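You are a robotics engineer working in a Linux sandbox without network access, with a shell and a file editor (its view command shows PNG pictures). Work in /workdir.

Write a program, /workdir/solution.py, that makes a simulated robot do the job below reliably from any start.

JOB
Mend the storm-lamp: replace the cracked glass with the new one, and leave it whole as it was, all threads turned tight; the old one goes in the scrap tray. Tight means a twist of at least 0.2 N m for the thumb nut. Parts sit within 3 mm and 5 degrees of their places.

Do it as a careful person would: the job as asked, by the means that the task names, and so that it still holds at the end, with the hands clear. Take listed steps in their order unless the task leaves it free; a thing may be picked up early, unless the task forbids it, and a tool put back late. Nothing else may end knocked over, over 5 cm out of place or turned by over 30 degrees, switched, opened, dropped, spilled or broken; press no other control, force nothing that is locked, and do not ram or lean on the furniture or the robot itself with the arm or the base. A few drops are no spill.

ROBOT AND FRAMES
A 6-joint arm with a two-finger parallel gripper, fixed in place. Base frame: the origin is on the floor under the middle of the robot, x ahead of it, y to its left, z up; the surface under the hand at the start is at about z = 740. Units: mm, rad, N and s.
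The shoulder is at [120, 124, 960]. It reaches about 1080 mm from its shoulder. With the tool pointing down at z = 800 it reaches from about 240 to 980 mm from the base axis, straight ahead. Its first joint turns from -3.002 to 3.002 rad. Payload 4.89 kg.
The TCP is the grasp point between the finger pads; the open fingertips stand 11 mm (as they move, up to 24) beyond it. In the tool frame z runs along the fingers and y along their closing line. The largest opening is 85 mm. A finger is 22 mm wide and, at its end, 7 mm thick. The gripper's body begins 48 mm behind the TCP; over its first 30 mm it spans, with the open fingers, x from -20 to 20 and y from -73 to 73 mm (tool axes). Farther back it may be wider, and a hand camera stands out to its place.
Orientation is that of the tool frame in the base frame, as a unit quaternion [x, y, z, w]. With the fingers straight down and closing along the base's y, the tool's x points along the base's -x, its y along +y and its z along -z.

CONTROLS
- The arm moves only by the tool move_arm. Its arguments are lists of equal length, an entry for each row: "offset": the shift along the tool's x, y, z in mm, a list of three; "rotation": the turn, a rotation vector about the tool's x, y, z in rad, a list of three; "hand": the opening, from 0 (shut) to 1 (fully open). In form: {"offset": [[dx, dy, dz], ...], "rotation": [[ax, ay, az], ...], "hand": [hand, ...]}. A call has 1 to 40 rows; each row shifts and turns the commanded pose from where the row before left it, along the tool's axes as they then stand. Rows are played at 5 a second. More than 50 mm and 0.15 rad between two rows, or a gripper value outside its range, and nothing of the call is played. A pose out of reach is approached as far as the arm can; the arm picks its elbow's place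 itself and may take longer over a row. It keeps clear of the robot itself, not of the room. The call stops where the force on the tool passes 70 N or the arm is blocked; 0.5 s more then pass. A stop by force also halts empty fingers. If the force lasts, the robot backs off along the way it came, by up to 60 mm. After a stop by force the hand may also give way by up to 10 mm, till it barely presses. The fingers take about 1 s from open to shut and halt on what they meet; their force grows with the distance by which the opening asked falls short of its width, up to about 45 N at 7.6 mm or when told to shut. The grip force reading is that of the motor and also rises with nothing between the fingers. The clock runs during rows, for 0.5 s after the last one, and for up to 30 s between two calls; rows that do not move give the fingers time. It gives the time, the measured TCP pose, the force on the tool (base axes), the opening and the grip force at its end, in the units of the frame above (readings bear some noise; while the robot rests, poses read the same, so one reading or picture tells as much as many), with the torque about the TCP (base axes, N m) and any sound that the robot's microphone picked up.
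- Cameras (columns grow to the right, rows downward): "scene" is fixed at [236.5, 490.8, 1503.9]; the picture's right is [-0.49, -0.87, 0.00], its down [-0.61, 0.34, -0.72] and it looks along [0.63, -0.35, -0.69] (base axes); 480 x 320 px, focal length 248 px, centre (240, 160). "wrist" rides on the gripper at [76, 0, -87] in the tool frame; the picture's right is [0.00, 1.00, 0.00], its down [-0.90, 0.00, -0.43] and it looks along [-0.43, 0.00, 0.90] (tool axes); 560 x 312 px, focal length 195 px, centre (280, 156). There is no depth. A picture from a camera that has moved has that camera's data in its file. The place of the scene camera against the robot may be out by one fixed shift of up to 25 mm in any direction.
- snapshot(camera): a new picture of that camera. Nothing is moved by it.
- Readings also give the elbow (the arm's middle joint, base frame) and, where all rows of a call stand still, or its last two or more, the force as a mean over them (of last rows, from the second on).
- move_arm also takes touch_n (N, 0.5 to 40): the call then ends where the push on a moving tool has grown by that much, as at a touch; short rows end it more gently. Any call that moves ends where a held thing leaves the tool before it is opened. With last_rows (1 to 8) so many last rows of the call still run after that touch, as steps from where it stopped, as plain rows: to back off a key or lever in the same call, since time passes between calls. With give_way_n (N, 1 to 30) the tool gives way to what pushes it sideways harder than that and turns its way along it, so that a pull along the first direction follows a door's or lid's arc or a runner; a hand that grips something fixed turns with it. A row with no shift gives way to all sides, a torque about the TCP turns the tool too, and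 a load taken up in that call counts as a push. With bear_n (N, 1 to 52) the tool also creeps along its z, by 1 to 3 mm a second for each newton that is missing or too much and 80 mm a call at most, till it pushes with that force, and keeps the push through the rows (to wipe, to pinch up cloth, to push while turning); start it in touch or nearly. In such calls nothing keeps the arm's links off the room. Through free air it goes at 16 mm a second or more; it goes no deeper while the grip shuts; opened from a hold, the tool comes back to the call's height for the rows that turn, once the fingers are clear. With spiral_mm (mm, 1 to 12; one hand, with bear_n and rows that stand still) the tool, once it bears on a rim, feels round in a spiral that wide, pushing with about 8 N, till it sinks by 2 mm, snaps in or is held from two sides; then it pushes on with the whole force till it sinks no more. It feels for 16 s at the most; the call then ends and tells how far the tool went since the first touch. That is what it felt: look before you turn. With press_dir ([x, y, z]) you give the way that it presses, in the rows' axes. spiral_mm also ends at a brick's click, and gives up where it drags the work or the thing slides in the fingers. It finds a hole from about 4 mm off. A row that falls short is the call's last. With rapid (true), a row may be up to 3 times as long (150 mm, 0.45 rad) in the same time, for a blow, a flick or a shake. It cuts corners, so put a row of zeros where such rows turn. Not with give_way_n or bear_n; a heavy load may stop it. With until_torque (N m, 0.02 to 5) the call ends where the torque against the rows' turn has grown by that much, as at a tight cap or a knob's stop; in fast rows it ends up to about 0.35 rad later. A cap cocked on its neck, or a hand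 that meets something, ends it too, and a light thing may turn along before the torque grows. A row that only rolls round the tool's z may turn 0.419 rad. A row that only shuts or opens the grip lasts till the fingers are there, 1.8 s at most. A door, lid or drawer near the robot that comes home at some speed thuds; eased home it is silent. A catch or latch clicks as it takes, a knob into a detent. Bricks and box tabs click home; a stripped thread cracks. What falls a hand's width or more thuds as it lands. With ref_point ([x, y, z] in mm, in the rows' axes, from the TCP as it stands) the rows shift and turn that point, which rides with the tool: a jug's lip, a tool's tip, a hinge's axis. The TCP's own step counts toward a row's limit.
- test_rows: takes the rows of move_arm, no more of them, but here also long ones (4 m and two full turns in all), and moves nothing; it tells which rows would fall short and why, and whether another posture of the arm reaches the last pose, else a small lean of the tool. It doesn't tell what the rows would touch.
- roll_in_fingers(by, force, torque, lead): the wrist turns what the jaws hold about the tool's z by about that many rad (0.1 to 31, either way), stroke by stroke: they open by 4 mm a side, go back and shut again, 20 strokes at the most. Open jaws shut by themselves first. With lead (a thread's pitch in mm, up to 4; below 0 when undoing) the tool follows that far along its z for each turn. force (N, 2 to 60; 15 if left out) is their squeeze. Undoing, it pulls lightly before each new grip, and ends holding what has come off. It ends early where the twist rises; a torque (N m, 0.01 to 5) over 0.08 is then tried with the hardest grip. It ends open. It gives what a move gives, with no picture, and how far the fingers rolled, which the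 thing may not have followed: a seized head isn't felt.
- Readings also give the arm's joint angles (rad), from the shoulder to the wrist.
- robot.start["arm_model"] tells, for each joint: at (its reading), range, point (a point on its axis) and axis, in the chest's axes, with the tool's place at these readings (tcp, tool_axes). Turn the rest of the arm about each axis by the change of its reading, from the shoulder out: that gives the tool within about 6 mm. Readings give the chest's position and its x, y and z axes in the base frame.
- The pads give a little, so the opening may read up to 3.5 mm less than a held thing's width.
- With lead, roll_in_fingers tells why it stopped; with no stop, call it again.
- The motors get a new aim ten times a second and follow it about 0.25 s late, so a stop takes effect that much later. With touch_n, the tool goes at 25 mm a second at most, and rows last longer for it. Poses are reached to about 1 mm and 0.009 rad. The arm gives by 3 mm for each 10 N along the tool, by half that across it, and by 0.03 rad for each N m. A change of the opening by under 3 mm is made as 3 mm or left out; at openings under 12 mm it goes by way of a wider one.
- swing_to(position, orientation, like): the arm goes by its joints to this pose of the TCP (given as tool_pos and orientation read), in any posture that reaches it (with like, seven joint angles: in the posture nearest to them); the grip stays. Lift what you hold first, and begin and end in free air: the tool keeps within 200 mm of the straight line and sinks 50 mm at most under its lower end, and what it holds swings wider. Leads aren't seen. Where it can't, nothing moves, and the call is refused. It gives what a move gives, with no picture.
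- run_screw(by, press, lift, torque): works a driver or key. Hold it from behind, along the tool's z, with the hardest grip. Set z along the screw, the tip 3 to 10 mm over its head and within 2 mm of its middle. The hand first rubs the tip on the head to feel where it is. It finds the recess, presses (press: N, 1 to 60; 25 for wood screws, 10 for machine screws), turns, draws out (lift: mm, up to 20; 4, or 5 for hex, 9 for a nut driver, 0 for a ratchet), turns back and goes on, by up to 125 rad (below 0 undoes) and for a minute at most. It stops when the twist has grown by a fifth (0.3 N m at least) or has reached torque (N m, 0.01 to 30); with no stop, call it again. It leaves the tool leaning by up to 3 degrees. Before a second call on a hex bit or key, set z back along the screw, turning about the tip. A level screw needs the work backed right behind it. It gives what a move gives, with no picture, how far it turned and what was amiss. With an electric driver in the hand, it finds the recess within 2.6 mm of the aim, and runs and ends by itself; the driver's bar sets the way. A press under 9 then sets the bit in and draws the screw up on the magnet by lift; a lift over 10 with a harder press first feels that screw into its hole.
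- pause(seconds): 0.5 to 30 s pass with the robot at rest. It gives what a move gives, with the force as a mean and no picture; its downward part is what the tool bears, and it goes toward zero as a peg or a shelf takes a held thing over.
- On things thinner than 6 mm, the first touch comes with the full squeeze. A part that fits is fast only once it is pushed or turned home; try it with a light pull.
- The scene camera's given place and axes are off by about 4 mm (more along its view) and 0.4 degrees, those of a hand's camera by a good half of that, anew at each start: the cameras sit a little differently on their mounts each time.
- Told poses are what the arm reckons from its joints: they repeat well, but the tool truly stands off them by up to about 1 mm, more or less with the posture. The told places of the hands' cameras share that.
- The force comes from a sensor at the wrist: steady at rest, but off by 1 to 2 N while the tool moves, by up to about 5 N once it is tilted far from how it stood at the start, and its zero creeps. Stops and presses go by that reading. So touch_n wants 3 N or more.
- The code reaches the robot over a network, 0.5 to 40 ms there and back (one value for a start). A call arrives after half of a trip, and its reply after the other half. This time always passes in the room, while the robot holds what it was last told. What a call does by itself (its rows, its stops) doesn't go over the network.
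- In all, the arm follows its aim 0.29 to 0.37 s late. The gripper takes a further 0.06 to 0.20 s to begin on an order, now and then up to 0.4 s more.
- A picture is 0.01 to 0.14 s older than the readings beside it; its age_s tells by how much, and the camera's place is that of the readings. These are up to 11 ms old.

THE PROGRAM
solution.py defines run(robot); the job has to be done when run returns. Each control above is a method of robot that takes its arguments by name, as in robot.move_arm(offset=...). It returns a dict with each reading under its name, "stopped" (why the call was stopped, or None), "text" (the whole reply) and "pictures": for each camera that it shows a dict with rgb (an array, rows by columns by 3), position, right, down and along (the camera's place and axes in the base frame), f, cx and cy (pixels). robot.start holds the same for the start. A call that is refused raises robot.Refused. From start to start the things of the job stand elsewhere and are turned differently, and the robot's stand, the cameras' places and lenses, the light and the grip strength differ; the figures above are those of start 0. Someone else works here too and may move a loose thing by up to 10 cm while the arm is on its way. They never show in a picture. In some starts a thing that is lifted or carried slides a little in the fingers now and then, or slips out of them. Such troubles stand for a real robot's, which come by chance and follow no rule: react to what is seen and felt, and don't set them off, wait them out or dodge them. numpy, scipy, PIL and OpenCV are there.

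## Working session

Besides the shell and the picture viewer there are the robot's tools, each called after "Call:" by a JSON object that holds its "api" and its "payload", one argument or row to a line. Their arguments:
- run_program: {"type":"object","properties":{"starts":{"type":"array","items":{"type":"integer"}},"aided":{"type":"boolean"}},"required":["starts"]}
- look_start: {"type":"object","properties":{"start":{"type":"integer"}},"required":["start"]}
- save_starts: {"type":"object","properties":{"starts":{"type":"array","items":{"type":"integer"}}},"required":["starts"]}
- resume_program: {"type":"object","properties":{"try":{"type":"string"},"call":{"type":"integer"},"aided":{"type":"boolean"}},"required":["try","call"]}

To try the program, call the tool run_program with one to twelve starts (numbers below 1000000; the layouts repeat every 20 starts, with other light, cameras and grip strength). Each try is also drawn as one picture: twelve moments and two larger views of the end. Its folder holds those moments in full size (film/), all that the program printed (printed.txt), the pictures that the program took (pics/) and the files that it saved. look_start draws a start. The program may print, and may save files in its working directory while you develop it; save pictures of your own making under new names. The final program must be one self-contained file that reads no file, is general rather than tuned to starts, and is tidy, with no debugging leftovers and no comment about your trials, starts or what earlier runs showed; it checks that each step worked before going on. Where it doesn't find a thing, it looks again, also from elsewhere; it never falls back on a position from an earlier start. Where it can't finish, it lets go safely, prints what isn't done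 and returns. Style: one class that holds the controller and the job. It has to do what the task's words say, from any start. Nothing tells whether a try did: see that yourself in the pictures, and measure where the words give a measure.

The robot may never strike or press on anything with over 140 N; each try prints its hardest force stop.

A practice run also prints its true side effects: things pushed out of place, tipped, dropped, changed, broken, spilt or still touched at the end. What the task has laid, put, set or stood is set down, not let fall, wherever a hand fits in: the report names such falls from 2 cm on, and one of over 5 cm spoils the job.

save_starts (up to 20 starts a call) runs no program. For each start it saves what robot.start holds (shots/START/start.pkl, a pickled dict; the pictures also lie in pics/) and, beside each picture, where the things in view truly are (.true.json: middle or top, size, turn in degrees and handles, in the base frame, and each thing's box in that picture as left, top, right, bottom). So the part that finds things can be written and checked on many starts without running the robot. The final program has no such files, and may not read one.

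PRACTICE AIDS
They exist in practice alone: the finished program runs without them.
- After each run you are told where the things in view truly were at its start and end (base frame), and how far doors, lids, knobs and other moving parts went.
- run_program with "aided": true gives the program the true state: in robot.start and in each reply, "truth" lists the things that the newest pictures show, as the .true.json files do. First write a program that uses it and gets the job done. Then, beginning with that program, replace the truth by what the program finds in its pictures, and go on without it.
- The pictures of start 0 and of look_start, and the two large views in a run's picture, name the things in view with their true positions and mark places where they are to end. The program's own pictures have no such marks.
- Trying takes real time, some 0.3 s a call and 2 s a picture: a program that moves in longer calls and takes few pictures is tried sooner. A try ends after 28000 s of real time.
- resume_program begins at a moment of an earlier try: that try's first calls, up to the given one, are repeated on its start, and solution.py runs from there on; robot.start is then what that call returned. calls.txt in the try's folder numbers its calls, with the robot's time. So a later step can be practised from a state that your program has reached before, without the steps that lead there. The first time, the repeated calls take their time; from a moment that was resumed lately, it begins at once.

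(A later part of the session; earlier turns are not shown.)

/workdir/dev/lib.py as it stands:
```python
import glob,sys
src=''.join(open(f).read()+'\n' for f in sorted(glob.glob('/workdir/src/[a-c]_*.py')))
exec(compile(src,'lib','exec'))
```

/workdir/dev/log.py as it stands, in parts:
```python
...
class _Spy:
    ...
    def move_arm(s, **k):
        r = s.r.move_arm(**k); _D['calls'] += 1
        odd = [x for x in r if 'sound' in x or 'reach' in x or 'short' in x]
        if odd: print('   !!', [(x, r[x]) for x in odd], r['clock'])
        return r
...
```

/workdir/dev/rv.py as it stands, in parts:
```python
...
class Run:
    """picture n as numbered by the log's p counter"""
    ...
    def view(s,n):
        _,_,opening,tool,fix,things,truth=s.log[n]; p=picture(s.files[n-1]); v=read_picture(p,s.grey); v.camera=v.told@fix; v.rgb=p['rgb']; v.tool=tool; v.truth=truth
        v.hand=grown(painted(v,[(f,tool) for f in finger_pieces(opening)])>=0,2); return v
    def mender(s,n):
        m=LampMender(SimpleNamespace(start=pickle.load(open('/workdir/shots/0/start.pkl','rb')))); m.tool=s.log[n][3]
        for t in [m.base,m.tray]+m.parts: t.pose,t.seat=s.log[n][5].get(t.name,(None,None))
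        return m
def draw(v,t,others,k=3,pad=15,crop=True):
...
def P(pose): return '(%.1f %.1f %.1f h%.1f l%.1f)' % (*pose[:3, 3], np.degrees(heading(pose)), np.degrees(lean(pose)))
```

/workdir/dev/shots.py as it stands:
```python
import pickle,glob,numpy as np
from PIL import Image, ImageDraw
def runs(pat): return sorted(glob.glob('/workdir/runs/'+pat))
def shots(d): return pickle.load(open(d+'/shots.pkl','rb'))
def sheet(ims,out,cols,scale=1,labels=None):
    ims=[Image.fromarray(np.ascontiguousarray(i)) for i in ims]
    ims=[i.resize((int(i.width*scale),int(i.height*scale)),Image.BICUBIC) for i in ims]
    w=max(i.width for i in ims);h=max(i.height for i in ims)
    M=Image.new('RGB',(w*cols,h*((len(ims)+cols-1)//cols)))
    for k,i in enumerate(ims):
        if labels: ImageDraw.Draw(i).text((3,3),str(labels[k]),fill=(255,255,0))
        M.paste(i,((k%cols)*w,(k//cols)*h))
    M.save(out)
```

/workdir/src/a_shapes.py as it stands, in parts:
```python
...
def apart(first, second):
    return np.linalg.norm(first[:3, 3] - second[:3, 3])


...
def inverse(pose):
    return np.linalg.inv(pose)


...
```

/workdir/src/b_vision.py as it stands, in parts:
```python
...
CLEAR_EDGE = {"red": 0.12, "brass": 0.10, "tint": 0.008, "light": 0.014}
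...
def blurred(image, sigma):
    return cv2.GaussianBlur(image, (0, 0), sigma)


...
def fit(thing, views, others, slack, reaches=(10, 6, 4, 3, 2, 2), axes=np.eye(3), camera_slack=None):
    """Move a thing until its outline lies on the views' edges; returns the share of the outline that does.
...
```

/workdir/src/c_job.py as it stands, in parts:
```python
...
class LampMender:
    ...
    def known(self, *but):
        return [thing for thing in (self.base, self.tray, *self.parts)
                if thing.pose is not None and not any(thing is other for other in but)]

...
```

Call:
{"api": "run_program", "payload": {
  "starts": [1,4,10,13],
  "aided": true
}}

```text
start 1: the program ran to its end; ended at 721 s after 438 calls; force stops 0; side effects: none; picture: runs/012_start1/film.png
truly, at the start (base frame, mm): new glass middle [537.0, 177.0, 790.0], turned 23.0 degrees; storm-lamp hood middle [600.0, 360.0, 899.0], turned -90.0 degrees; thumb nut middle [600.0, 420.0, 893.0], turned -90.0 degrees; thumb nut middle [600.0, 300.0, 893.0], turned -90.0 degrees; cracked glass middle [600.0, 360.0, 830.0], turned -90.0 degrees; scrap tray top [552.0, 677.0, 744.0], turned -62.0 degrees; leaflet middle [839.0, 71.0, 873.0], turned -97.0 degrees
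truly, at the end (base frame, mm): new glass middle [599.0, 359.0, 830.0], turned 10.0 degrees; storm-lamp hood middle [600.0, 359.0, 899.0], turned 90.0 degrees; thumb nut middle [449.0, 365.0, 749.0], turned -52.0 degrees; thumb nut middle [545.0, 263.0, 751.0], turned 127.0 degrees; cracked glass middle [555.0, 680.0, 794.0], turned -105.0 degrees; scrap tray top [552.0, 677.0, 744.0], turned -62.0 degrees; storm-lamp base middle [600.0, 360.0, 818.0], turned -90.0 degrees; leaflet middle [839.0, 71.0, 873.0], turned -97.0 degrees; scrap tray middle [552.0, 677.0, 755.0], turned -62.0 degrees
st nut True (601.2 299.7 890.7 h90.7 l0.0) err[ 56.2  36.7 148.7] y127.0 t45 [0.51, 0.51]
  647 c384 p71   settle 0.4 [-0.8  0.7  0.4]/4 [0.4 0.4 0.1]/4 [0.4 0.3 0.1]/7 [-0.1 -0.4 -0.7]/4 [-0.2 -0.3  0.2]/4 [0.3 0.2 0.5]/9
Setback (screw the first nut tight): the fingers missed the first nut.
  650 c386 p71  > recover
  653 c388 p71  > screw_on first nut
  662 c393 p73   fit_lamp n2 (600.2 359.7 740.7 h90.7 l0.0) err[ 0.2 -0.3  0.7] y-90.0 t0 [0.64, 0.65]
  666 c396 p74   fit_lamp n1 (601.1 360.0 740.7 h90.7 l0.0) err[1.1 0.  0.7] y-90.0 t0 [0.62, 0.62]
  666 c396 p74   locate first nut True (601.0 299.7 890.7 h90.7 l0.0) err[ 56.   36.7 148.7] y127.0 t45 [0.62, 0.62]
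  669 c399 p74   settle 0.5 [-0.4 -0.3 -0.5]/6 [-0.4 -0.2 -0.4]/5 [0.5 1.  0.8]/6 [-0.1 -0.2  0. ]/6
  672 c400 p74   feel False (601.2 299.1 918.2 h113.4 l179.8) F[0.2, 0.8, -0.4] 
  677 c405 p74   settle 0.4 [ 0.2 -0.6 -0.5]/5 [ 0.3 -0.5  0.7]/5 [-0.2  0.6 -0.7]/5 [-0.9 -0.2  0.4]/7 [ 0.3  0.2 -0.4]/5 [0.5 0.3 0.6]/5
  677 c406 p75   fit_lamp n1 (600.8 360.0 740.7 h90.7 l0.0) err[ 0.8 -0.   0.7] y-90.0 t0 [0.48, 0.5]
Setback (screw the first nut tight): the lamp has moved.
  677 c406 p75  > recover
  680 c408 p75  > screw_on first nut
  690 c413 p77   fit_lamp n2 (600.5 359.9 740.7 h90.7 l0.0) err[ 0.5 -0.1  0.7] y-90.0 t0 [0.64, 0.64]
  694 c416 p78   fit_lamp n1 (600.4 359.7 740.7 h90.7 l0.0) err[ 0.4 -0.3  0.7] y-90.0 t0 [0.74, 0.74]
  694 c416 p78   locate first nut True (601.2 299.9 890.7 h90.7 l0.0) err[ 56.2  36.9 148.7] y127.0 t45 [0.74, 0.74]
  700 c421 p78   settle 0.5 [-0.7 -0.1 -0.2]/4 [ 0.2 -0.6 -0.2]/5 [0.8 0.3 0.7]/8 [-0.8 -0.1 -0.3]/4 [ 0.3  0.4 -0.3]/5 [-0.2 -0.3 -0. ]/6
  702 c422 p78   feel False (600.9 300.3 919.0 h-89.2 l179.7) F[0.4, 1.3, -0.5] 
  708 c427 p78   settle 0.4 [-0.3  0.4  0.3]/4 [ 0.5 -0.1 -0. ]/8 [-0.5  0.6 -0. ]/10 [ 0.4 -1.  -0.3]/4 [0.1 0.5 0.2]/7 [-0.1  0.4 -0.2]/6
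  708 c428 p79   fit_lamp n1 (600.1 359.8 740.7 h90.7 l0.0) err[ 0.1 -0.2  0.7] y-90.0 t0 [0.66, 0.66]
  708 c428 p79   locate first nut True (601.2 299.9 890.7 h90.7 l0.0) err[ 56.2  36.9 148.7] y127.0 t45 [0.66, 0.66]
  715 c434 p79   settle 0.4 [-0.1  0.5 -0. ]/4 [-0.7 -0.4  0.2]/4 [ 0.9 -0.2  0.1]/6 [ 0.1  0.3 -0.7]/7 [-0.1 -0.5  0.3]/8 [-0.2 -0.3  0.3]/5
Setback (screw the first nut tight): the fingers missed the first nut.
  718 c436 p79  > recover
Not done: screw the first nut tight; screw the second nut tight; check the lamp.
  721 c438 p79  end cpu 13 fix (-0.6 0.6 2.0 h-0.1 l0.2)

start 4: the program ran to its end; ended at 1040 s after 650 calls; force stops 0; side effects: none; picture: runs/012_start4/film.png
truly, at the start (base frame, mm): new glass middle [592.0, 100.0, 790.0], turned 125.0 degrees; storm-lamp hood middle [650.0, 260.0, 899.0], turned -90.0 degrees; thumb nut middle [650.0, 320.0, 893.0], turned -90.0 degrees; thumb nut middle [650.0, 200.0, 893.0], turned -90.0 degrees; cracked glass middle [650.0, 260.0, 830.0], turned -90.0 degrees; scrap tray top [736.0, 554.0, 744.0], turned -59.0 degrees; storm-lamp base middle [650.0, 260.0, 818.0], turned -90.0 degrees
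truly, at the end (base frame, mm): new glass middle [649.0, 261.0, 830.0], turned -139.0 degrees; storm-lamp hood middle [650.0, 260.0, 899.0], turned 91.0 degrees; thumb nut middle [649.0, 320.0, 893.0], turned -41.0 degrees; thumb nut middle [651.0, 200.0, 893.0], turned -40.0 degrees; cracked glass middle [735.0, 554.0, 794.0], turned -105.0 degrees; scrap tray top [736.0, 554.0, 744.0], turned -59.0 degrees; storm-lamp base middle [650.0, 260.0, 818.0], turned -89.0 degrees
 970 c608 p92   turn_nut second nut False by 5.70 z146.37 roll 2.85 T0.03 F[-1.5, 2.3, -0.9] 
  979 c614 p92   settle 0.4 [ 0.   0.2 -0.6]/4 [-0.3 -0.   0.5]/3 [ 0.  -0.  -0.6]/3 [ 0.  -0.1  0.8]/9 [-0.1  0.1 -0.3]/5
  980 c615 p92   grip second nut o26.7 g45.0 F[-0.6, 1.8, -0.2] 
  984 c616 p92   turn_nut second nut False by 5.70 z145.46 roll 2.85 T0.03 F[-0.9, 2.8, 1.6] 
  992 c620 p92   grip second nut o26.7 g44.4 F[-0.5, 2.7, -1.1] 
  995 c621 p92   turn_nut second nut False by 5.70 z144.55 roll 2.85 T0.03 F[-0.9, 3.1, -0.6] 
 1003 c625 p92   grip second nut o26.7 g44.8 F[-0.5, 1.6, -0.6] 
 1010 c626 p92   turn_nut second nut True by 5.70 z144.00 roll 0.79 T-0.13 F[-0.8, -0.2, -0.8] 
 1011 c627 p92   turn_nut second nut False by 0.05 z144.00 roll 0.83 T0.17 F[0.7, 0.2, -0.6] 
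 1012 c628 p92   turn_nut second nut False by 0.05 z144.00 roll 0.88 T0.21 F[-0.7, -0.7, -0.9] 
 1012 c629 p92   turn_nut second nut False by 0.05 z144.00 roll 0.93 T0.15 F[-0.5, 0.1, -0.9] 
 1013 c630 p92   turn_nut second nut False by 0.05 z144.00 roll 0.99 T0.09 F[-0.3, 0.2, -0.8] 
 1014 c631 p92   turn_nut second nut False by 0.05 z144.00 roll 1.03 T0.11 F[-0.5, -0.1, -0.2] 
 1015 c632 p92   turn_nut second nut False by 0.05 z144.00 roll 1.07 T0.21 F[-0.3, -0.6, -0.7] 
 1016 c633 p92   turn_nut second nut False by 0.05 z144.00 roll 1.13 T0.27 F[-0.9, -0.1, -0.2] 
 1017 c634 p92   turn_nut second nut False by 0.05 z144.00 roll 1.18 T0.29 F[-0.7, 0.4, -0.6] 
 1018 c635 p92   turn_nut second nut False by 0.05 z144.00 roll 1.22 T0.32 F[-0.4, -0.1, -0.8] 
 1018 c636 p92   turn_nut second nut False by 0.05 z144.00 roll 1.27 T0.35 F[-0.3, 0.4, -0.7] 
 1019 c637 p92   turn_nut second nut False by 0.05 z144.00 roll 1.32 T0.38 F[0.5, 0.1, -0.9] 
 1030 c644 p94   fit_lamp n2 (649.4 260.7 740.3 h91.0 l0.0) err[-0.6  0.7  0.3] y-89.0 t0 [0.9, 0.91]
 1030 c644 p94   sits second nut True (59.7 -0.3 143.4 h0.4 l1.2) err[-0.5  0.5 -0.3] y-41.0 t0 [0.95]
 1030 c644 p94  > inspect
 1038 c648 p96   fit_lamp n2 (649.4 260.6 740.1 h91.1 l0.0) err[-0.6  0.6  0.1] y-89.0 t0 [0.91, 0.92]
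 1038 c648 p96   sits hood True (0.2 -0.4 133.0 h0.1 l0.1) err[-0.1  0.8 -0.4] y91.0 t0 [0.96]
 1038 c648 p96   sits first nut True (-59.7 0.4 143.9 h0.0 l1.9) err[-0.6  0.7  0. ] y-40.0 t0 [0.92]
 1038 c648 p96   sits second nut True (60.1 -0.5 143.7 h0.6 l1.8) err[-0.5  0.7 -0.2] y-41.0 t0 [0.93]
The lamp is mended and the cracked glass is in the scrap tray.
 1040 c650 p97  end cpu 18 fix (-0.5 -2.5 -0.9 h0.2 l0.2)

start 10: the program ran to its end; ended at 659 s after 428 calls; force stops 0; side effects: none; picture: runs/012_start10/film.png
truly, at the start (base frame, mm): new glass middle [613.0, 55.0, 790.0], turned 123.0 degrees; storm-lamp hood middle [650.0, 260.0, 899.0], turned -90.0 degrees; thumb nut middle [650.0, 320.0, 893.0], turned -90.0 degrees; thumb nut middle [650.0, 200.0, 893.0], turned -90.0 degrees; cracked glass middle [650.0, 260.0, 830.0], turned -90.0 degrees; scrap tray top [795.0, 556.0, 744.0], turned -128.0 degrees
truly, at the end (base frame, mm): new glass middle [613.0, 55.0, 790.0], turned 123.0 degrees; storm-lamp hood middle [544.0, 441.0, 765.0], turned -22.0 degrees; thumb nut middle [505.0, 299.0, 749.0], turned -54.0 degrees; thumb nut middle [555.0, 140.0, 749.0], turned -79.0 degrees; cracked glass middle [475.0, 201.0, 790.0], turned -135.0 degrees; scrap tray top [795.0, 556.0, 744.0], turned -128.0 degrees; storm-lamp base middle [649.0, 260.0, 818.0], turned -90.0 degrees
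5 [-0.2  0.8 -0.2]/5 [-0.7 -0.4  0.1]/7 [ 0.6 -0.6 -0.2]/5 [-0.3  0.5 -0. ]/6 [ 0.7  0.2 -0.1]/6 [-0.5 -0.2 -0. ]/6
  586 c373 p70   feel False (475.3 200.3 823.5 h169.9 l179.7) F[0.0, 0.3, 0.2] 
  589 c376 p70   settle 0.4 [ 0.2 -0.2  1.6]/5 [-1.  -0.  -0.9]/9 [-0.1 -0.1  0.2]/6 [ 0.1 -0.1  0.2]/5
  589 c377 p71   locate cracked glass True (475.4 200.3 740.0 h84.7 l0.0) err[ 0.4 -0.7 -0. ] y-135.0 t0 [0.6]
  592 c378 p71   grip cracked glass o55.1 g46.0 F[-0.2, 0.4, 0.4] 
Setback (put the cracked glass in the scrap tray): the tray is out of reach.
  594 c380 p71  > recover
  599 c385 p72   check_grasp False (0.1 0.2 -82.3 h99.1 l0.3) err[ 0.6 -0.4  0.4] y-135.0 t0 [0.73, 0.4, 0.41, 0.46, 0.44, 0.26, 0.41, 0.52, 0.25, 0.72]
  601 c386 p72   feel False (475.3 200.3 745.6 h89.0 l0.0) F[-0.2, 0.2, -0.5] 
  603 c387 p72   feel True (475.1 200.3 740.1 h89.0 l0.1) F[0.1, 0.1, 0.4] 
  606 c389 p72  > scrap
  606 c389 p72   > search cracked glass
  619 c399 p77    examine cracked glass True at [473.9 211.8 790. ] (474.9 200.9 739.9 h108.5 l0.0) err[-0.1 -0.1 -0.1] y-135.0 t0 [0.2, 0.2, 0.2, 0.2, 0.22, 0.22, 0.21, 0.22, 0.63, 0.63]
  624 c401 p78   find_tray (800.0 555.0 740.0 h51.6 l0.0) err[ 5. -1.  0.] y-128.0 t0 
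  628 c404 p79   locate cracked glass True (475.2 200.4 739.8 h111.9 l0.0) err[ 0.2 -0.6 -0.2] y-135.0 t0 [0.57]
  634 c409 p79   settle 0.5 [0.7 0.1 0.4]/4 [-0.5  0.3 -0.8]/4 [0.6 0.1 0.6]/12 [-0.6 -0.7  0.7]/4 [-0.7  0.4 -0.4]/4 [ 0.5 -0.1 -0.2]/6
  637 c410 p79   feel False (475.8 200.6 822.1 h175.9 l179.5) F[0.6, 0.1, 0.5] 
  642 c415 p79   settle 0.4 [0.6 0.2 0.3]/8 [-0.4 -0.7  0.3]/9 [ 0.7  0.3 -0.8]/6 [-0.7 -0.5  0.2]/4 [0.2 0.3 0.5]/8 [-0.1  0.3 -0.5]/4
  642 c416 p80   locate cracked glass True (475.2 200.6 739.9 h113.5 l0.0) err[ 0.2 -0.4 -0.1] y-135.0 t0 [0.58]
  644 c417 p80   grip cracked glass o55.1 g45.3 F[0.0, 0.2, 0.2] 
Setback (put the cracked glass in the scrap tray): the tray is out of reach.
  647 c419 p80  > recover
  652 c424 p81   check_grasp False (0.4 -0.5 -81.7 h115.5 l0.3) err[ 0.6 -0.5  0.3] y-135.0 t0 [0.69, 0.4, 0.39, 0.43, 0.34, 0.25, 0.39, 0.29, 0.36, 0.68]
  654 c425 p81   feel False (475.2 200.8 746.4 h111.8 l0.1) F[0.1, 0.5, -0.7] 
  656 c426 p81   feel True (475.3 200.5 739.7 h111.6 l0.0) F[0.3, 0.0, 0.7] 
Not done: put the cracked glass in the scrap tray; fit the new glass; fit the hood; screw the first nut tight; screw the second nut tight; check the lamp.
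  659 c428 p81  end cpu 19 fix (0.2 -0.6 -3.5 h-0.2 l0.3)

start 13: the program ran to its end; ended at 834 s after 527 calls; force stops 0; side effects: none; picture: runs/012_start13/film.png
truly, at the start (base frame, mm): new glass middle [760.0, 93.0, 790.0], turned 126.0 degrees; storm-lamp hood middle [700.0, 260.0, 899.0], turned -90.0 degrees; thumb nut middle [700.0, 320.0, 893.0], turned -90.0 degrees; thumb nut middle [700.0, 200.0, 893.0], turned -90.0 degrees; cracked glass middle [700.0, 260.0, 830.0], turned -90.0 degrees; scrap tray top [616.0, 489.0, 744.0], turned -88.0 degrees; storm-lamp base middle [700.0, 260.0, 818.0], turned -90.0 degrees
truly, at the end (base frame, mm): new glass middle [699.0, 260.0, 830.0], turned -122.0 degrees; storm-lamp hood middle [494.0, 210.0, 765.0], turned -45.0 degrees; thumb nut middle [566.0, 322.0, 749.0], turned -32.0 degrees; thumb nut middle [605.0, 142.0, 749.0], turned -55.0 degrees; cracked glass middle [621.0, 490.0, 794.0], turned -105.0 degrees; scrap tray top [616.0, 489.0, 744.0], turned -88.0 degrees; storm-lamp base middle [699.0, 260.0, 818.0], turned -90.0 degrees; scrap tray middle [616.0, 489.0, 755.0], turned -88.0 degrees; leaflet middle [966.0, 80.0, 873.0], turned -84.0 degrees
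0.4  0.3 -0.1]/7
  745 c470 p81   feel False (699.4 260.9 792.7 h-179.3 l0.3) F[-0.3, 0.0, -0.1] 
  750 c475 p81   settle 0.25 [-0.5  0.3  1. ]/6 [-0.3  0.3 -0.6]/5 [-0.2  0.4  0.4]/5 [-0.3 -0.8  0. ]/11 [ 0.7 -0.1 -0.1]/5 [-0.3  0.1 -0.4]/3
  754 c476 p81   feel True (700.0 260.5 780.2 h-179.4 l0.2) F[-0.4, 0.6, 1.1] 
  766 c482 p83   fit_lamp n2 (699.4 260.9 740.7 h90.5 l0.0) err[0.4 0.9 0.7] y-90.0 t0 [0.93, 0.93]
  766 c482 p83   sits new glass False (-3.9 3.6 39.4 h-1.0 l3.3) err[-1.1 -1.1  0.1] y139.0 t0 [0.64]
Setback (fit the new glass): the new glass does not sit right.
  766 c482 p83  > recover
  769 c484 p83  > install new glass
  776 c488 p85   fit_lamp n2 (699.3 260.8 740.7 h90.7 l0.0) err[0.3 0.8 0.7] y-90.0 t0 [0.91, 0.91]
  778 c490 p86   locate new glass True (694.9 258.0 780.1 h78.2 l3.3) err[-1.7 -0.4  0. ] y139.0 t0 [0.63]
  781 c493 p86   settle 0.5 [ 1.4 -1.1  0.1]/4 [ 0.2  0.1 -0.1]/9 [-1.   0.2 -0.2]/7 [ 0.3  0.2 -0.1]/4
  784 c494 p86   feel False (698.8 261.6 862.3 h134.3 l177.2) F[-0.1, 0.4, 0.7] 
  790 c499 p86   settle 0.4 [0.5 0.3 0.3]/9 [ 0.5 -0.6  0.3]/8 [-0.5  0.5 -0.8]/6 [-0.5  0.5  0.3]/5 [ 0.6 -0.7  0.2]/5 [-0.6 -0.6  0.3]/10
  790 c500 p87   locate new glass True (695.0 257.1 780.1 h83.9 l3.3) err[-1.8 -1.1  0. ] y139.0 t0 [0.48]
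  792 c501 p87   grip new glass o55.6 g36.4 F[0.4, 2.6, 3.0] 
  798 c505 p88   check_grasp True (2.2 0.6 -82.8 h125.1 l1.0) err[ 0.2  0.5 -0.2] y-120.0 t2 [0.75, 0.76, 0.36, 0.43, 0.55, 0.31, 0.31, 0.47, 0.39, 0.45]
  801 c507 p89   fit_lamp n1 (699.1 260.4 740.8 h90.7 l0.0) err[0.1 0.4 0.8] y-90.0 t0 [0.98, 0.98]
  807 c512 p89   settle 0.4 [1.1 0.1 1. ]/6 [-0.2  0.1 -0.5]/1 [-0.1  0.2  0.5]/1 [-0.3 -0.7 -0.1]/1 [-0.2  0.2 -0.4]/1 [0.7 0.2 0.2]/1
  810 c513 p89   feel False (699.9 260.7 792.6 h-179.3 l0.6) F[-0.1, -0.1, -0.5] 
  816 c518 p89   settle 0.25 [0.1 0.5 0.9]/10 [-0.8 -0.8 -0.1]/2 [0.3 0.4 0.4]/2 [ 0.1 -0.6 -0.2]/6 [ 0.3  0.4 -0.1]/3 [ 0.3  0.3 -0.1]/3
  819 c519 p89   feel True (699.3 260.8 780.6 h-179.1 l0.2) F[0.3, -0.3, 1.0] 
  831 c525 p91   fit_lamp n2 (699.2 261.0 740.8 h90.5 l0.0) err[0.2 1.  0.8] y-90.0 t0 [0.93, 0.92]
  831 c525 p91   sits new glass False (-1.9 4.4 39.0 h0.5 l2.9) err[-1.8  0.1 -0.3] y-122.0 t0 [0.58]
Setback (fit the new glass): the new glass does not sit right.
  831 c525 p91  > recover
Not done: fit the new glass; fit the hood; screw the first nut tight; screw the second nut tight; check the lamp.
  834 c527 p91  end cpu 17 fix (0.9 0.5 -5.5 h-0.1 l0.1)
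```

```bash
cd /workdir && awk '/> install new glass/{f=1} f' runs/012_start1/printed.txt | grep -v "settle\|turn_nut" | cut -c1-170 | head -48; echo; awk '/> install new glass/{f=1} f' runs/012_start4/printed.txt | grep  "feel\|check_grasp\|Setback\|> \|sits" | cut -c1-130 | head -48
```

```text
  394 c219 p37  > install new glass
  403 c223 p39   fit_lamp n2 (600.3 360.1 740.5 h90.2 l0.0) err[0.3 0.1 0.5] y-90.0 t0 [0.93, 0.93]
  406 c225 p40   locate new glass True (537.5 177.2 739.7 h109.7 l0.0) err[ 0.5  0.2 -0.3] y23.0 t0 [0.76]
  410 c226 p40   feel False (537.7 177.3 821.7 h-96.7 l179.9) F[0.1, 0.7, 0.2] 
  410 c227 p41   locate new glass True (537.2 177.5 739.8 h108.1 l0.0) err[ 0.2  0.5 -0.2] y23.0 t0 [0.7]
  412 c228 p41   grip new glass o55.7 g41.6 F[-0.1, 0.7, 0.1] 
  418 c232 p42   check_grasp False (0.4 0.4 -81.5 h23.2 l0.2) err[ 0.6  1.  -0.2] y7.0 t0 [0.82, 0.36, 0.38, 0.68, 0.56, 0.26, 0.35, 0.39, 0.26, 0.8]
  420 c234 p43   fit_lamp n1 (600.4 360.1 740.5 h90.2 l0.0) err[0.4 0.1 0.5] y-90.0 t0 [0.96, 0.93]
  430 c240 p43   feel False (599.4 360.0 792.6 h90.4 l0.2) F[-0.3, 1.1, -1.3] 
  438 c246 p43   feel True (599.5 360.1 779.7 h89.9 l0.2) F[0.0, 0.3, 0.1] 
  451 c252 p45   fit_lamp n2 (600.4 360.2 740.6 h90.2 l0.0) err[0.4 0.2 0.6] y-90.0 t0 [0.87, 0.87]
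  451 c252 p45   sits new glass True (-0.8 -2.4 38.9 h-0.7 l1.8) err[ 2.2 -0.3 -0.5] y10.0 t0 [0.67]
  451 c252 p45  > install hood
  457 c255 p47   fit_lamp n2 (600.4 360.1 740.7 h90.2 l0.0) err[0.4 0.1 0.7] y-90.0 t0 [0.89, 0.89]
  461 c258 p48   locate hood True (410.7 500.5 740.1 h157.6 l0.0) err[0.7 0.5 0.6] y-22.0 t0 [0.95]
  464 c259 p48   feel False (410.8 500.6 781.2 h157.7 l179.9) F[-0.1, 0.7, -0.3] 
  464 c260 p49   locate hood True (410.6 500.6 740.1 h157.7 l0.0) err[0.6 0.6 0.6] y-22.0 t0 [1.0]
  467 c261 p49   grip hood o43.5 g42.7 F[0.1, 0.2, -0.1] 
  473 c265 p50   check_grasp False (0.3 0.1 -41.2 h179.8 l0.1) err[ 0.7 -0.  -0.3] y90.0 t0 [1.0, 1.0, 1.0, 1.0, 1.0, 1.0, 1.0, 1.0, 1.0, 0.99]
  476 c267 p51   fit_lamp n1 (600.6 359.4 740.7 h90.2 l0.0) err[ 0.6 -0.6  0.7] y-90.0 t0 [1.0, 1.0]
  484 c273 p51   feel False (600.5 360.3 894.0 h-90.0 l0.4) F[-0.2, 0.8, -1.5] 
  494 c279 p51   feel True (600.6 359.8 873.4 h-90.1 l0.2) F[0.0, 1.0, 0.2] 
  508 c286 p53   fit_lamp n2 (600.4 360.2 740.6 h90.4 l0.0) err[0.4 0.2 0.6] y-90.0 t0 [0.83, 0.82]
  508 c286 p53   sits hood True (-0.4 -0.2 132.2 h-0.0 l0.1) err[ 0.6 -0.2 -0.8] y90.0 t0 [0.95]
  508 c286 p53  > screw_on first nut
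  515 c290 p55   fit_lamp n2 (600.4 359.9 740.5 h90.6 l0.0) err[ 0.4 -0.1  0.5] y-90.0 t0 [0.9, 0.9]
  521 c293 p56   locate first nut True (484.6 264.1 740.0 h-53.6 l0.0) err[ 0.6  0.1 -0. ] y-72.0 t0 [0.93]
  528 c299 p56   feel False (485.1 264.7 767.8 h-98.1 l179.7) F[-0.3, 0.7, -0.4] 
  530 c301 p57   locate first nut True (484.6 264.0 740.0 h-54.3 l0.0) err[ 0.6  0.  -0. ] y-72.0 t0 [0.97]
  531 c302 p57   grip first nut o26.7 g42.4 F[-0.1, 0.4, -0.3] 
  536 c306 p58   check_grasp True (2.0 0.2 -31.0 h-136.0 l0.4) err[ 1.1  2.2 -2.8] y-86.0 t0 [0.95, 0.9, 0.95, 0.9, 0.9, 0.95, 0.18, 0.9, 0.21, 0.78]
  539 c308 p59   fit_lamp n1 (600.0 359.9 740.6 h90.6 l0.0) err[-0.  -0.1  0.6] y-90.0 t0 [0.93, 0.95]
  542 c310 p59   feel False (600.8 300.6 901.1 h-67.1 l0.4) F[0.0, 0.4, -0.8] 
  550 c316 p59   feel True (600.8 300.1 893.3 h-66.7 l0.4) F[-0.1, 0.6, -0.6] 
Setback (screw the first nut tight): the fingers missed the first nut.
  562 c325 p59  > recover
  565 c327 p59  > screw_on first nut
  574 c332 p61   fit_lamp n2 (600.4 359.9 740.6 h90.6 l0.0) err[ 0.4 -0.1  0.6] y-90.0 t0 [0.66, 0.65]
  578 c335 p62   fit_lamp n1 (601.0 360.1 740.6 h90.6 l0.0) err[1.  0.1 0.6] y-90.0 t0 [0.62, 0.62]
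  578 c335 p62   locate first nut True (601.0 299.9 890.6 h90.6 l0.0) err[ 56.   36.9 148.6] y127.0 t45 [0.62, 0.62]
  581 c337 p62   feel False (600.9 300.1 918.3 h113.3 l179.7) F[-0.2, 0.7, -0.6] 
  581 c338 p63   fit_lamp n1 (600.8 360.1 740.6 h90.6 l0.0) err[0.8 0.1 0.6] y-90.0 t0 [0.49, 0.5]
Setback (screw the first nut tight): the lamp has moved.
  581 c338 p63  > recover
  584 c340 p63  > screw_on first nut
  594 c345 p65   fit_lamp n2 (600.6 359.7 740.6 h90.6 l0.0) err[ 0.6 -0.3  0.6] y-90.0 t0 [0.65, 0.65]
  598 c348 p66   fit_lamp n1 (600.4 359.6 740.6 h90.6 l0.0) err[ 0.4 -0.4  0.6] y-90.0 t0 [0.73, 0.73]
  598 c348 p66   locate first nut True (601.3 299.7 890.6 h90.6 l0.0) err[ 56.3  36.7 148.6] y127.0 t45 [0.73, 0.73]

  411 c243 p37  > install new glass
  427 c251 p40   feel False (592.4 100.3 822.3 h-120.8 l179.9) F[-0.7, -0.3, 0.0] 
Setback (fit the new glass): the new glass has slipped out of the fingers.
  439 c261 p41  > recover
  443 c263 p41  > install new glass
  456 c269 p44   > search new glass
  477 c283 p48   feel False (555.7 156.5 821.5 h-134.1 l179.9) F[-0.7, -0.2, 0.2] 
  489 c294 p50   check_grasp False (0.8 0.2 -81.9 h133.3 l0.1) err[0.1 0.3 0.4] y125.0 t0 [0.93, 0.93, 0.67, 0.92, 0.52, 0.27, 0.5
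  500 c302 p51   feel False (649.4 260.8 792.6 h179.7 l0.2) F[-0.2, -0.1, -0.7] 
  509 c308 p51   feel True (650.3 261.2 779.9 h179.7 l0.2) F[-0.6, -0.3, 0.0] 
  521 c314 p53   sits new glass False (-1.9 2.7 39.1 h-0.3 l2.3) err[-1.3 -0.2  0. ] y127.0 t0 [0.66]
Setback (fit the new glass): the new glass does not sit right.
  521 c314 p53  > recover
  524 c316 p53  > install new glass
  541 c328 p56   feel False (649.2 260.5 861.8 h135.1 l177.9) F[-0.7, 0.0, 0.2] 
  554 c339 p58   check_grasp True (1.6 1.6 -83.6 h133.0 l1.6) err[0.4 0.  0.3] y-140.0 t1 [0.91, 0.34, 0.67, 0.91, 0.57, 0.25, 0.5
  560 c342 p59   feel False (649.6 261.5 792.6 h-179.8 l0.3) F[-0.8, 0.4, -1.3] 
  569 c348 p59   feel True (649.1 261.7 780.0 h-179.7 l0.5) F[-0.3, -0.2, 0.1] 
  581 c354 p61   sits new glass True (1.4 1.7 38.5 h0.2 l0.8) err[-0.5  0.7 -0.4] y-140.0 t0 [0.69]
  581 c354 p61  > install hood
  596 c362 p64   feel False (536.2 -50.2 781.8 h112.4 l179.4) F[-0.4, 0.2, -0.3] 
  611 c373 p66   check_grasp True (-0.1 4.2 -57.7 h-179.4 l5.1) err[ 0.4  0.2 -0.2] y91.0 t6 [1.0, 0.98, 0.66, 0.99, 0.66, 0.99, 0
  622 c381 p67   feel False (649.6 260.9 894.7 h-90.0 l0.4) F[-0.2, 0.5, -0.3] 
  628 c384 p67   feel True (649.8 261.1 873.7 h-90.0 l0.4) F[-0.7, -0.3, 1.2] 
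  641 c391 p69   sits hood True (0.3 -0.3 132.0 h0.0 l0.2) err[ 0.5 -0.1 -0.5] y90.0 t0 [0.94]
  641 c391 p69  > screw_on first nut
  663 c406 p73   feel False (517.4 177.1 768.4 h-145.6 l179.5) F[-0.7, 0.4, 1.0] 
  674 c417 p75   check_grasp False (-0.6 0.0 -28.6 h-65.1 l0.4) err[0.3 0.1 0.3] y-8.0 t1 [0.87, 0.85, 0.92, 0.87, 0.84, 0.92, 0.0
  684 c425 p76   feel False (649.9 201.0 901.0 h0.6 l0.2) F[-0.6, 0.3, -0.5] 
  692 c431 p76   feel True (649.6 200.0 889.6 h0.5 l0.4) F[-3.8, 0.1, 1.2] 
  814 c504 p78   sits first nut True (-59.7 0.2 143.3 h-0.2 l0.4) err[ 0.1  0.8 -0.2] y-41.0 t0 [0.89]
  814 c504 p78  > screw_on second nut
  834 c517 p81   feel False (516.5 323.4 767.0 h-170.2 l179.6) F[-0.4, 0.7, 0.1] 
Setback (screw the second nut tight): the second nut has slipped out of the fingers.
  842 c525 p82  > recover
  845 c527 p82  > screw_on second nut
  861 c535 p85   > search second nut
  884 c551 p89   feel False (515.3 323.8 767.8 h-132.2 l179.9) F[-0.3, -0.1, 0.2] 
  896 c562 p91   check_grasp False (-1.3 0.0 -27.8 h112.3 l0.1) err[ 0.3 -0.3  0.2] y-14.0 t1 [0.87, 0.9, 0.87, 0.87, 0.9, 0.87, 0
  906 c570 p92   feel False (649.7 320.0 900.5 h-179.2 l0.3) F[-0.7, 0.0, -1.1] 
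  914 c576 p92   feel True (649.7 319.6 890.1 h-179.3 l0.2) F[-1.2, -0.1, -0.3] 
 1030 c644 p94   sits second nut True (59.7 -0.3 143.4 h0.4 l1.2) err[-0.5  0.5 -0.3] y-41.0 t0 [0.95]
 1030 c644 p94  > inspect
 1038 c648 p96   sits hood True (0.2 -0.4 133.0 h0.1 l0.1) err[-0.1  0.8 -0.4] y91.0 t0 [0.96]
 1038 c648 p96   sits first nut True (-59.7 0.4 143.9 h0.0 l1.9) err[-0.6  0.7  0. ] y-40.0 t0 [0.92]
 1038 c648 p96   sits second nut True (60.1 -0.5 143.7 h0.6 l1.8) err[-0.5  0.7 -0.2] y-41.0 t0 [0.93]
```

```bash
cd /workdir && grep -H "check_grasp" runs/012_*/printed.txt | grep -v "\-8[0-9]\.[0-9] h\|\-4[0-9]\.[0-9] h" | cut -c6-110; python - <<'EOF'
import sys; sys.path.insert(0,'/workdir/dev')
from rv import *
ims=[]
for name,ns in (('012_start1',(17,23,58)),('012_start4',(17,75,91)),('012_start10',(17,23)),('012_start13',(17,))):
  r=Run(name)
  for n in ns:
    v=r.view(n); m=r.mender(n); g=min(m.nuts,key=lambda t:apart(t.pose,v.tool))
    q=fit(g,[v],m.known(g),(2,.1,0,0,0,.2),(4,3,2,2),v.tool[:3,:3]); print(name,n,round(q,2),P(inverse(v.tool)@g.pose))
    ims.append(draw(v,g,m.known(g),k=6,pad=10))
sheet(ims,'/tmp/m.png',3,1)
EOF
```

```text
012_start1/printed.txt:  172 c95 p17   check_grasp False (0.4 0.1 -28.4 h-121.7 l0.3) err[ 1.   0.  -0.4]
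012_start1/printed.txt:  307 c168 p23   check_grasp False (0.7 -0.1 -28.4 h-131.6 l0.3) err[ 0.3  0.6 -0.
012_start1/printed.txt:  536 c306 p58   check_grasp True (2.0 0.2 -31.0 h-136.0 l0.4) err[ 1.1  2.2 -2.8]
012_start10/printed.txt:  173 c99 p17   check_grasp False (-0.0 0.0 -28.0 h-112.2 l0.0) err[ 0.3  0.1 -0.
012_start10/printed.txt:  312 c179 p23   check_grasp False (0.4 0.5 -28.0 h-124.2 l0.1) err[-0.1  0.5 -1.
012_start13/printed.txt:  173 c99 p17   check_grasp True (2.3 -0.2 -32.5 h-112.3 l0.7) err[ 1.   4.  -5.3
012_start13/printed.txt:  308 c177 p23   check_grasp True (2.5 -0.3 -32.1 h-123.0 l0.8) err[-0.5  4.2 -4.
012_start4/printed.txt:  179 c103 p17   check_grasp False (0.3 -0.0 -28.3 h-111.1 l0.5) err[ 0.5 -0.5  0.
012_start4/printed.txt:  316 c184 p23   check_grasp False (-0.0 0.4 -27.6 h-125.4 l0.6) err[-0.7 -0.1 -0.
012_start4/printed.txt:  611 c373 p66   check_grasp True (-0.1 4.2 -57.7 h-179.4 l5.1) err[ 0.4  0.2 -0.2
012_start4/printed.txt:  674 c417 p75   check_grasp False (-0.6 0.0 -28.6 h-65.1 l0.4) err[0.3 0.1 0.3] y
012_start4/printed.txt:  896 c562 p91   check_grasp False (-1.3 0.0 -27.8 h112.3 l0.1) err[ 0.3 -0.3  0.2
012_start1 17 0.95 (-0.4 0.1 28.4 h-58.3 l179.7)
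012_start1 23 0.95 (-0.7 -0.1 28.4 h-48.4 l179.7)
012_start1 58 0.78 (-0.3 0.1 28.1 h-46.2 l179.8)
012_start4 17 0.84 (-0.3 -0.0 28.3 h-68.9 l179.5)
012_start4 75 0.95 (0.6 0.0 28.6 h-114.9 l179.6)
012_start4 91 0.9 (1.3 0.0 27.8 h67.7 l179.9)
012_start10 17 1.0 (0.0 0.0 28.0 h-67.8 l180.0)
012_start10 23 0.9 (-0.4 0.5 28.0 h-55.8 l179.9)
012_start13 17 0.51 (0.2 0.0 28.0 h-67.4 l179.7)grep: warning: stray \ before -
```

View /tmp/m.png

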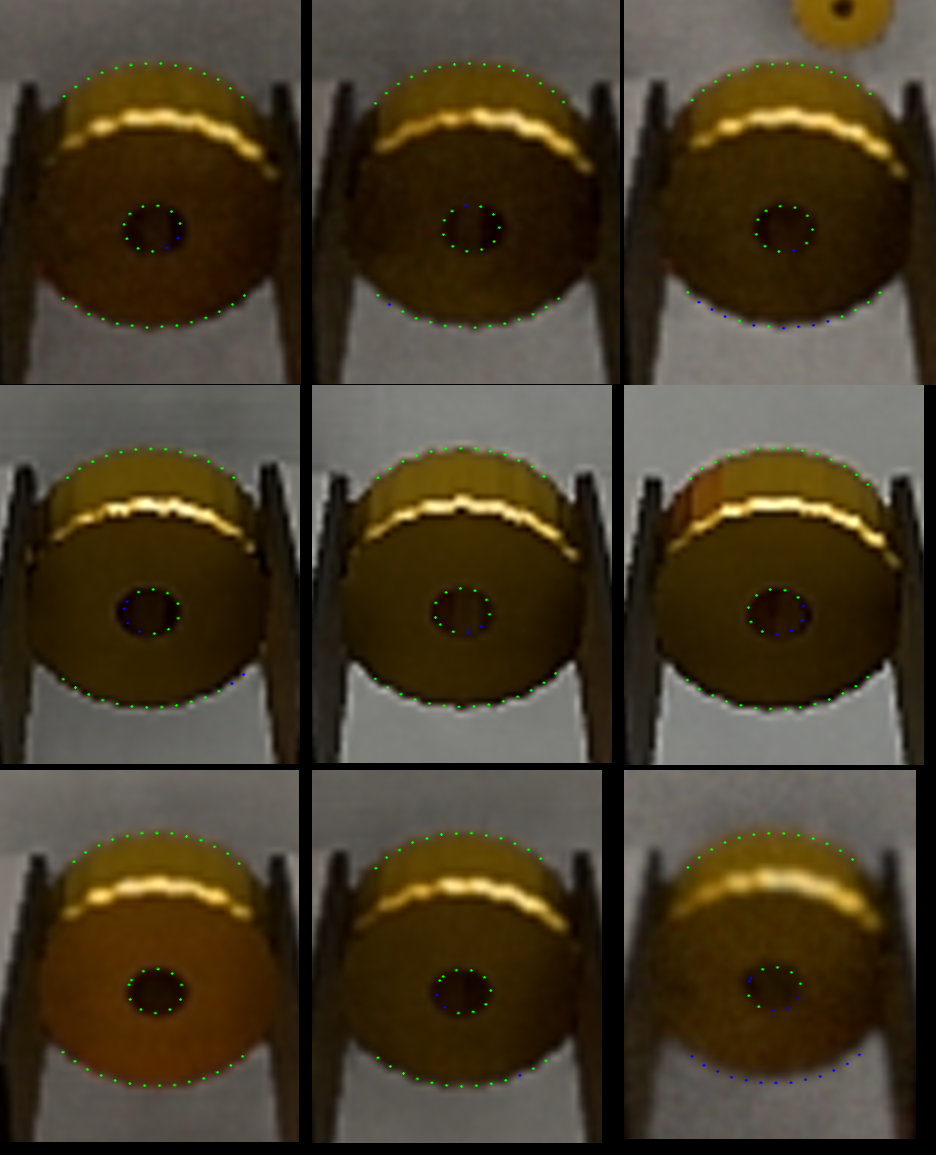

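```bash
cd /workdir && cat > /tmp/t1.py <<'EOF'
import sys; sys.path.insert(0,'/workdir/dev')
from rv import *
import lib
orig=lib.cue_between
def alt(i,o):
    if i in('red','brass') and o=='table': return ('blue',-1)
    return orig(i,o)
lib.CLEAR_EDGE['blue']=0.12
D=[]
for name,ns in (('012_start1',(17,23,58)),('012_start4',(17,75,91)),('012_start10',(17,23)),('012_start13',(17,23))):
  r=Run(name)
  for n in ns: D.append((name,n,r,r.view(n),r.mender(n)))
for name,n,r,v,m in D:
    g=min(m.nuts,key=lambda t:apart(t.pose,v.tool)); p0=g.pose; out=[]
    for mode in range(3):
        lib.cue_between=orig if mode==0 else alt
        b=v.rgb[...,2].astype(np.float32)/r.grey[2]
        v.cues['blue']=blurred(b if mode<2 else b**2.2,0.6)
        g.pose=p0; q=fit(g,[v],m.known(g),(10,.5,10,0,0,.2),(4,3,2,2),v.tool[:3,:3]); a=(inverse(v.tool)@g.pose)[:3,3]
        g.pose=p0; q2=fit(g,[v],m.known(g),(2,.1,0,0,0,.2),(4,3,2,2),v.tool[:3,:3]); b=(inverse(v.tool)@g.pose)[:3,3]
        out.append('q%.2f dz%5.1f | q%.2f x%5.2f'%(q,a[2]-b[2],q2,b[0]))
    print(name,n,'  ##  '.join(out))
EOF
python /tmp/t1.py
```

```text
012_start1 17 q0.95 dz  1.5 | q0.95 x-0.37  ##  q1.00 dz -0.2 | q0.95 x-0.48  ##  q1.00 dz -2.0 | q0.95 x-0.31
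012_start1 23 q0.88 dz  2.0 | q0.95 x-0.69  ##  q0.97 dz  0.2 | q0.97 x-0.56  ##  q0.98 dz -1.6 | q0.93 x-0.45
012_start1 58 q0.92 dz  2.9 | q0.78 x-0.31  ##  q0.95 dz  0.7 | q0.95 x-0.07  ##  q0.95 dz -0.8 | q0.95 x-0.04
012_start4 17 q0.95 dz  1.9 | q0.84 x-0.35  ##  q0.95 dz  0.0 | q0.92 x-0.42  ##  q0.95 dz -1.0 | q0.92 x-0.27
012_start4 75 q0.87 dz  2.7 | q0.95 x 0.57  ##  q0.95 dz  0.1 | q0.95 x 0.45  ##  q0.95 dz -0.5 | q0.95 x 0.54
012_start4 91 q0.85 dz  2.9 | q0.90 x 1.34  ##  q0.90 dz  0.4 | q0.90 x 1.14  ##  q0.90 dz -0.4 | q0.92 x 1.18
012_start10 17 q1.00 dz  2.0 | q1.00 x 0.04  ##  q1.00 dz  0.0 | q1.00 x-0.05  ##  q1.00 dz -2.1 | q1.00 x 0.05
012_start10 23 q0.97 dz  2.3 | q0.90 x-0.39  ##  q1.00 dz  0.1 | q0.97 x-0.42  ##  q1.00 dz -1.8 | q0.92 x-0.34
012_start13 17 q0.92 dz  4.7 | q0.51 x 0.18  ##  q0.94 dz  1.6 | q0.92 x 0.73  ##  q0.92 dz -1.8 | q0.92 x 0.76
012_start13 23 q0.92 dz  4.2 | q0.63 x-0.36  ##  q0.95 dz  1.4 | q0.97 x-0.08  ##  q0.97 dz -2.0 | q0.95 x 0.10
```

```bash
cd /workdir && cat > solution.py <<'EOF'
import numpy as np, pickle
def run(robot):
    L=[]; rng=np.random.default_rng(0); Z=[0,0,0]; c=np.zeros(3)
    def mv(rows,tag):
        nonlocal c
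        r=robot.move_arm(offset=[list(map(float,x)) for x in rows],rotation=[Z]*len(rows),hand=[1]*len(rows)); c=c+np.sum(rows,axis=0)*[-1,1,-1]
        L.append((tag,c.copy(),r['tool_pos'],r['orientation'],r['joint angles'],r['clock']))
    p=np.array(robot.start['tool_pos']); d=(np.array([560,200,1070])-p)*[-1,1,-1]
    mv([d/12]*12+[Z]*2,'go'); mv([Z]*3,'rest'); mv([Z]*10,'rest')
    for ax in range(3):
        for s in [0.2]*6+[-0.2]*6:
            mv([np.eye(3)[ax]*s,Z],'ax%d %+.1f'%(ax,s))
    for k in range(10):
        v=rng.normal(size=3)*0.5; mv([v,Z],'rnd'); mv([Z]*5,'rest')
    for k in range(6):
        mv([[0,0,-4]]+[Z],'up'); mv([[0,0,1]]*4+[Z],'down')
    pickle.dump(L,open('L.pkl','wb'))
EOF
```

```text
(no output)
```

Call:
{"api": "run_program", "payload": {
  "starts": [13],
  "aided": true
}}

```text
start 13: the program ran to its end; ended at 91 s after 71 calls; force stops 0; side effects: none; picture: runs/013_start13/film.png
truly, at the start (base frame, mm): new glass middle [760.0, 93.0, 790.0], turned 126.0 degrees; storm-lamp hood middle [700.0, 260.0, 899.0], turned -90.0 degrees; thumb nut middle [700.0, 320.0, 893.0], turned -90.0 degrees; thumb nut middle [700.0, 200.0, 893.0], turned -90.0 degrees; cracked glass middle [700.0, 260.0, 830.0], turned -90.0 degrees; scrap tray top [616.0, 489.0, 744.0], turned -88.0 degrees; storm-lamp base middle [700.0, 260.0, 818.0], turned -90.0 degrees
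truly, at the end (base frame, mm): new glass middle [760.0, 93.0, 790.0], turned 126.0 degrees; storm-lamp hood middle [700.0, 260.0, 899.0], turned -90.0 degrees; thumb nut middle [700.0, 320.0, 893.0], turned -90.0 degrees; thumb nut middle [700.0, 200.0, 893.0], turned -90.0 degrees; cracked glass middle [700.0, 260.0, 830.0], turned -90.0 degrees; scrap tray top [616.0, 489.0, 744.0], turned -88.0 degrees; storm-lamp base middle [700.0, 260.0, 818.0], turned -90.0 degrees; scrap tray middle [616.0, 489.0, 755.0], turned -88.0 degrees
```

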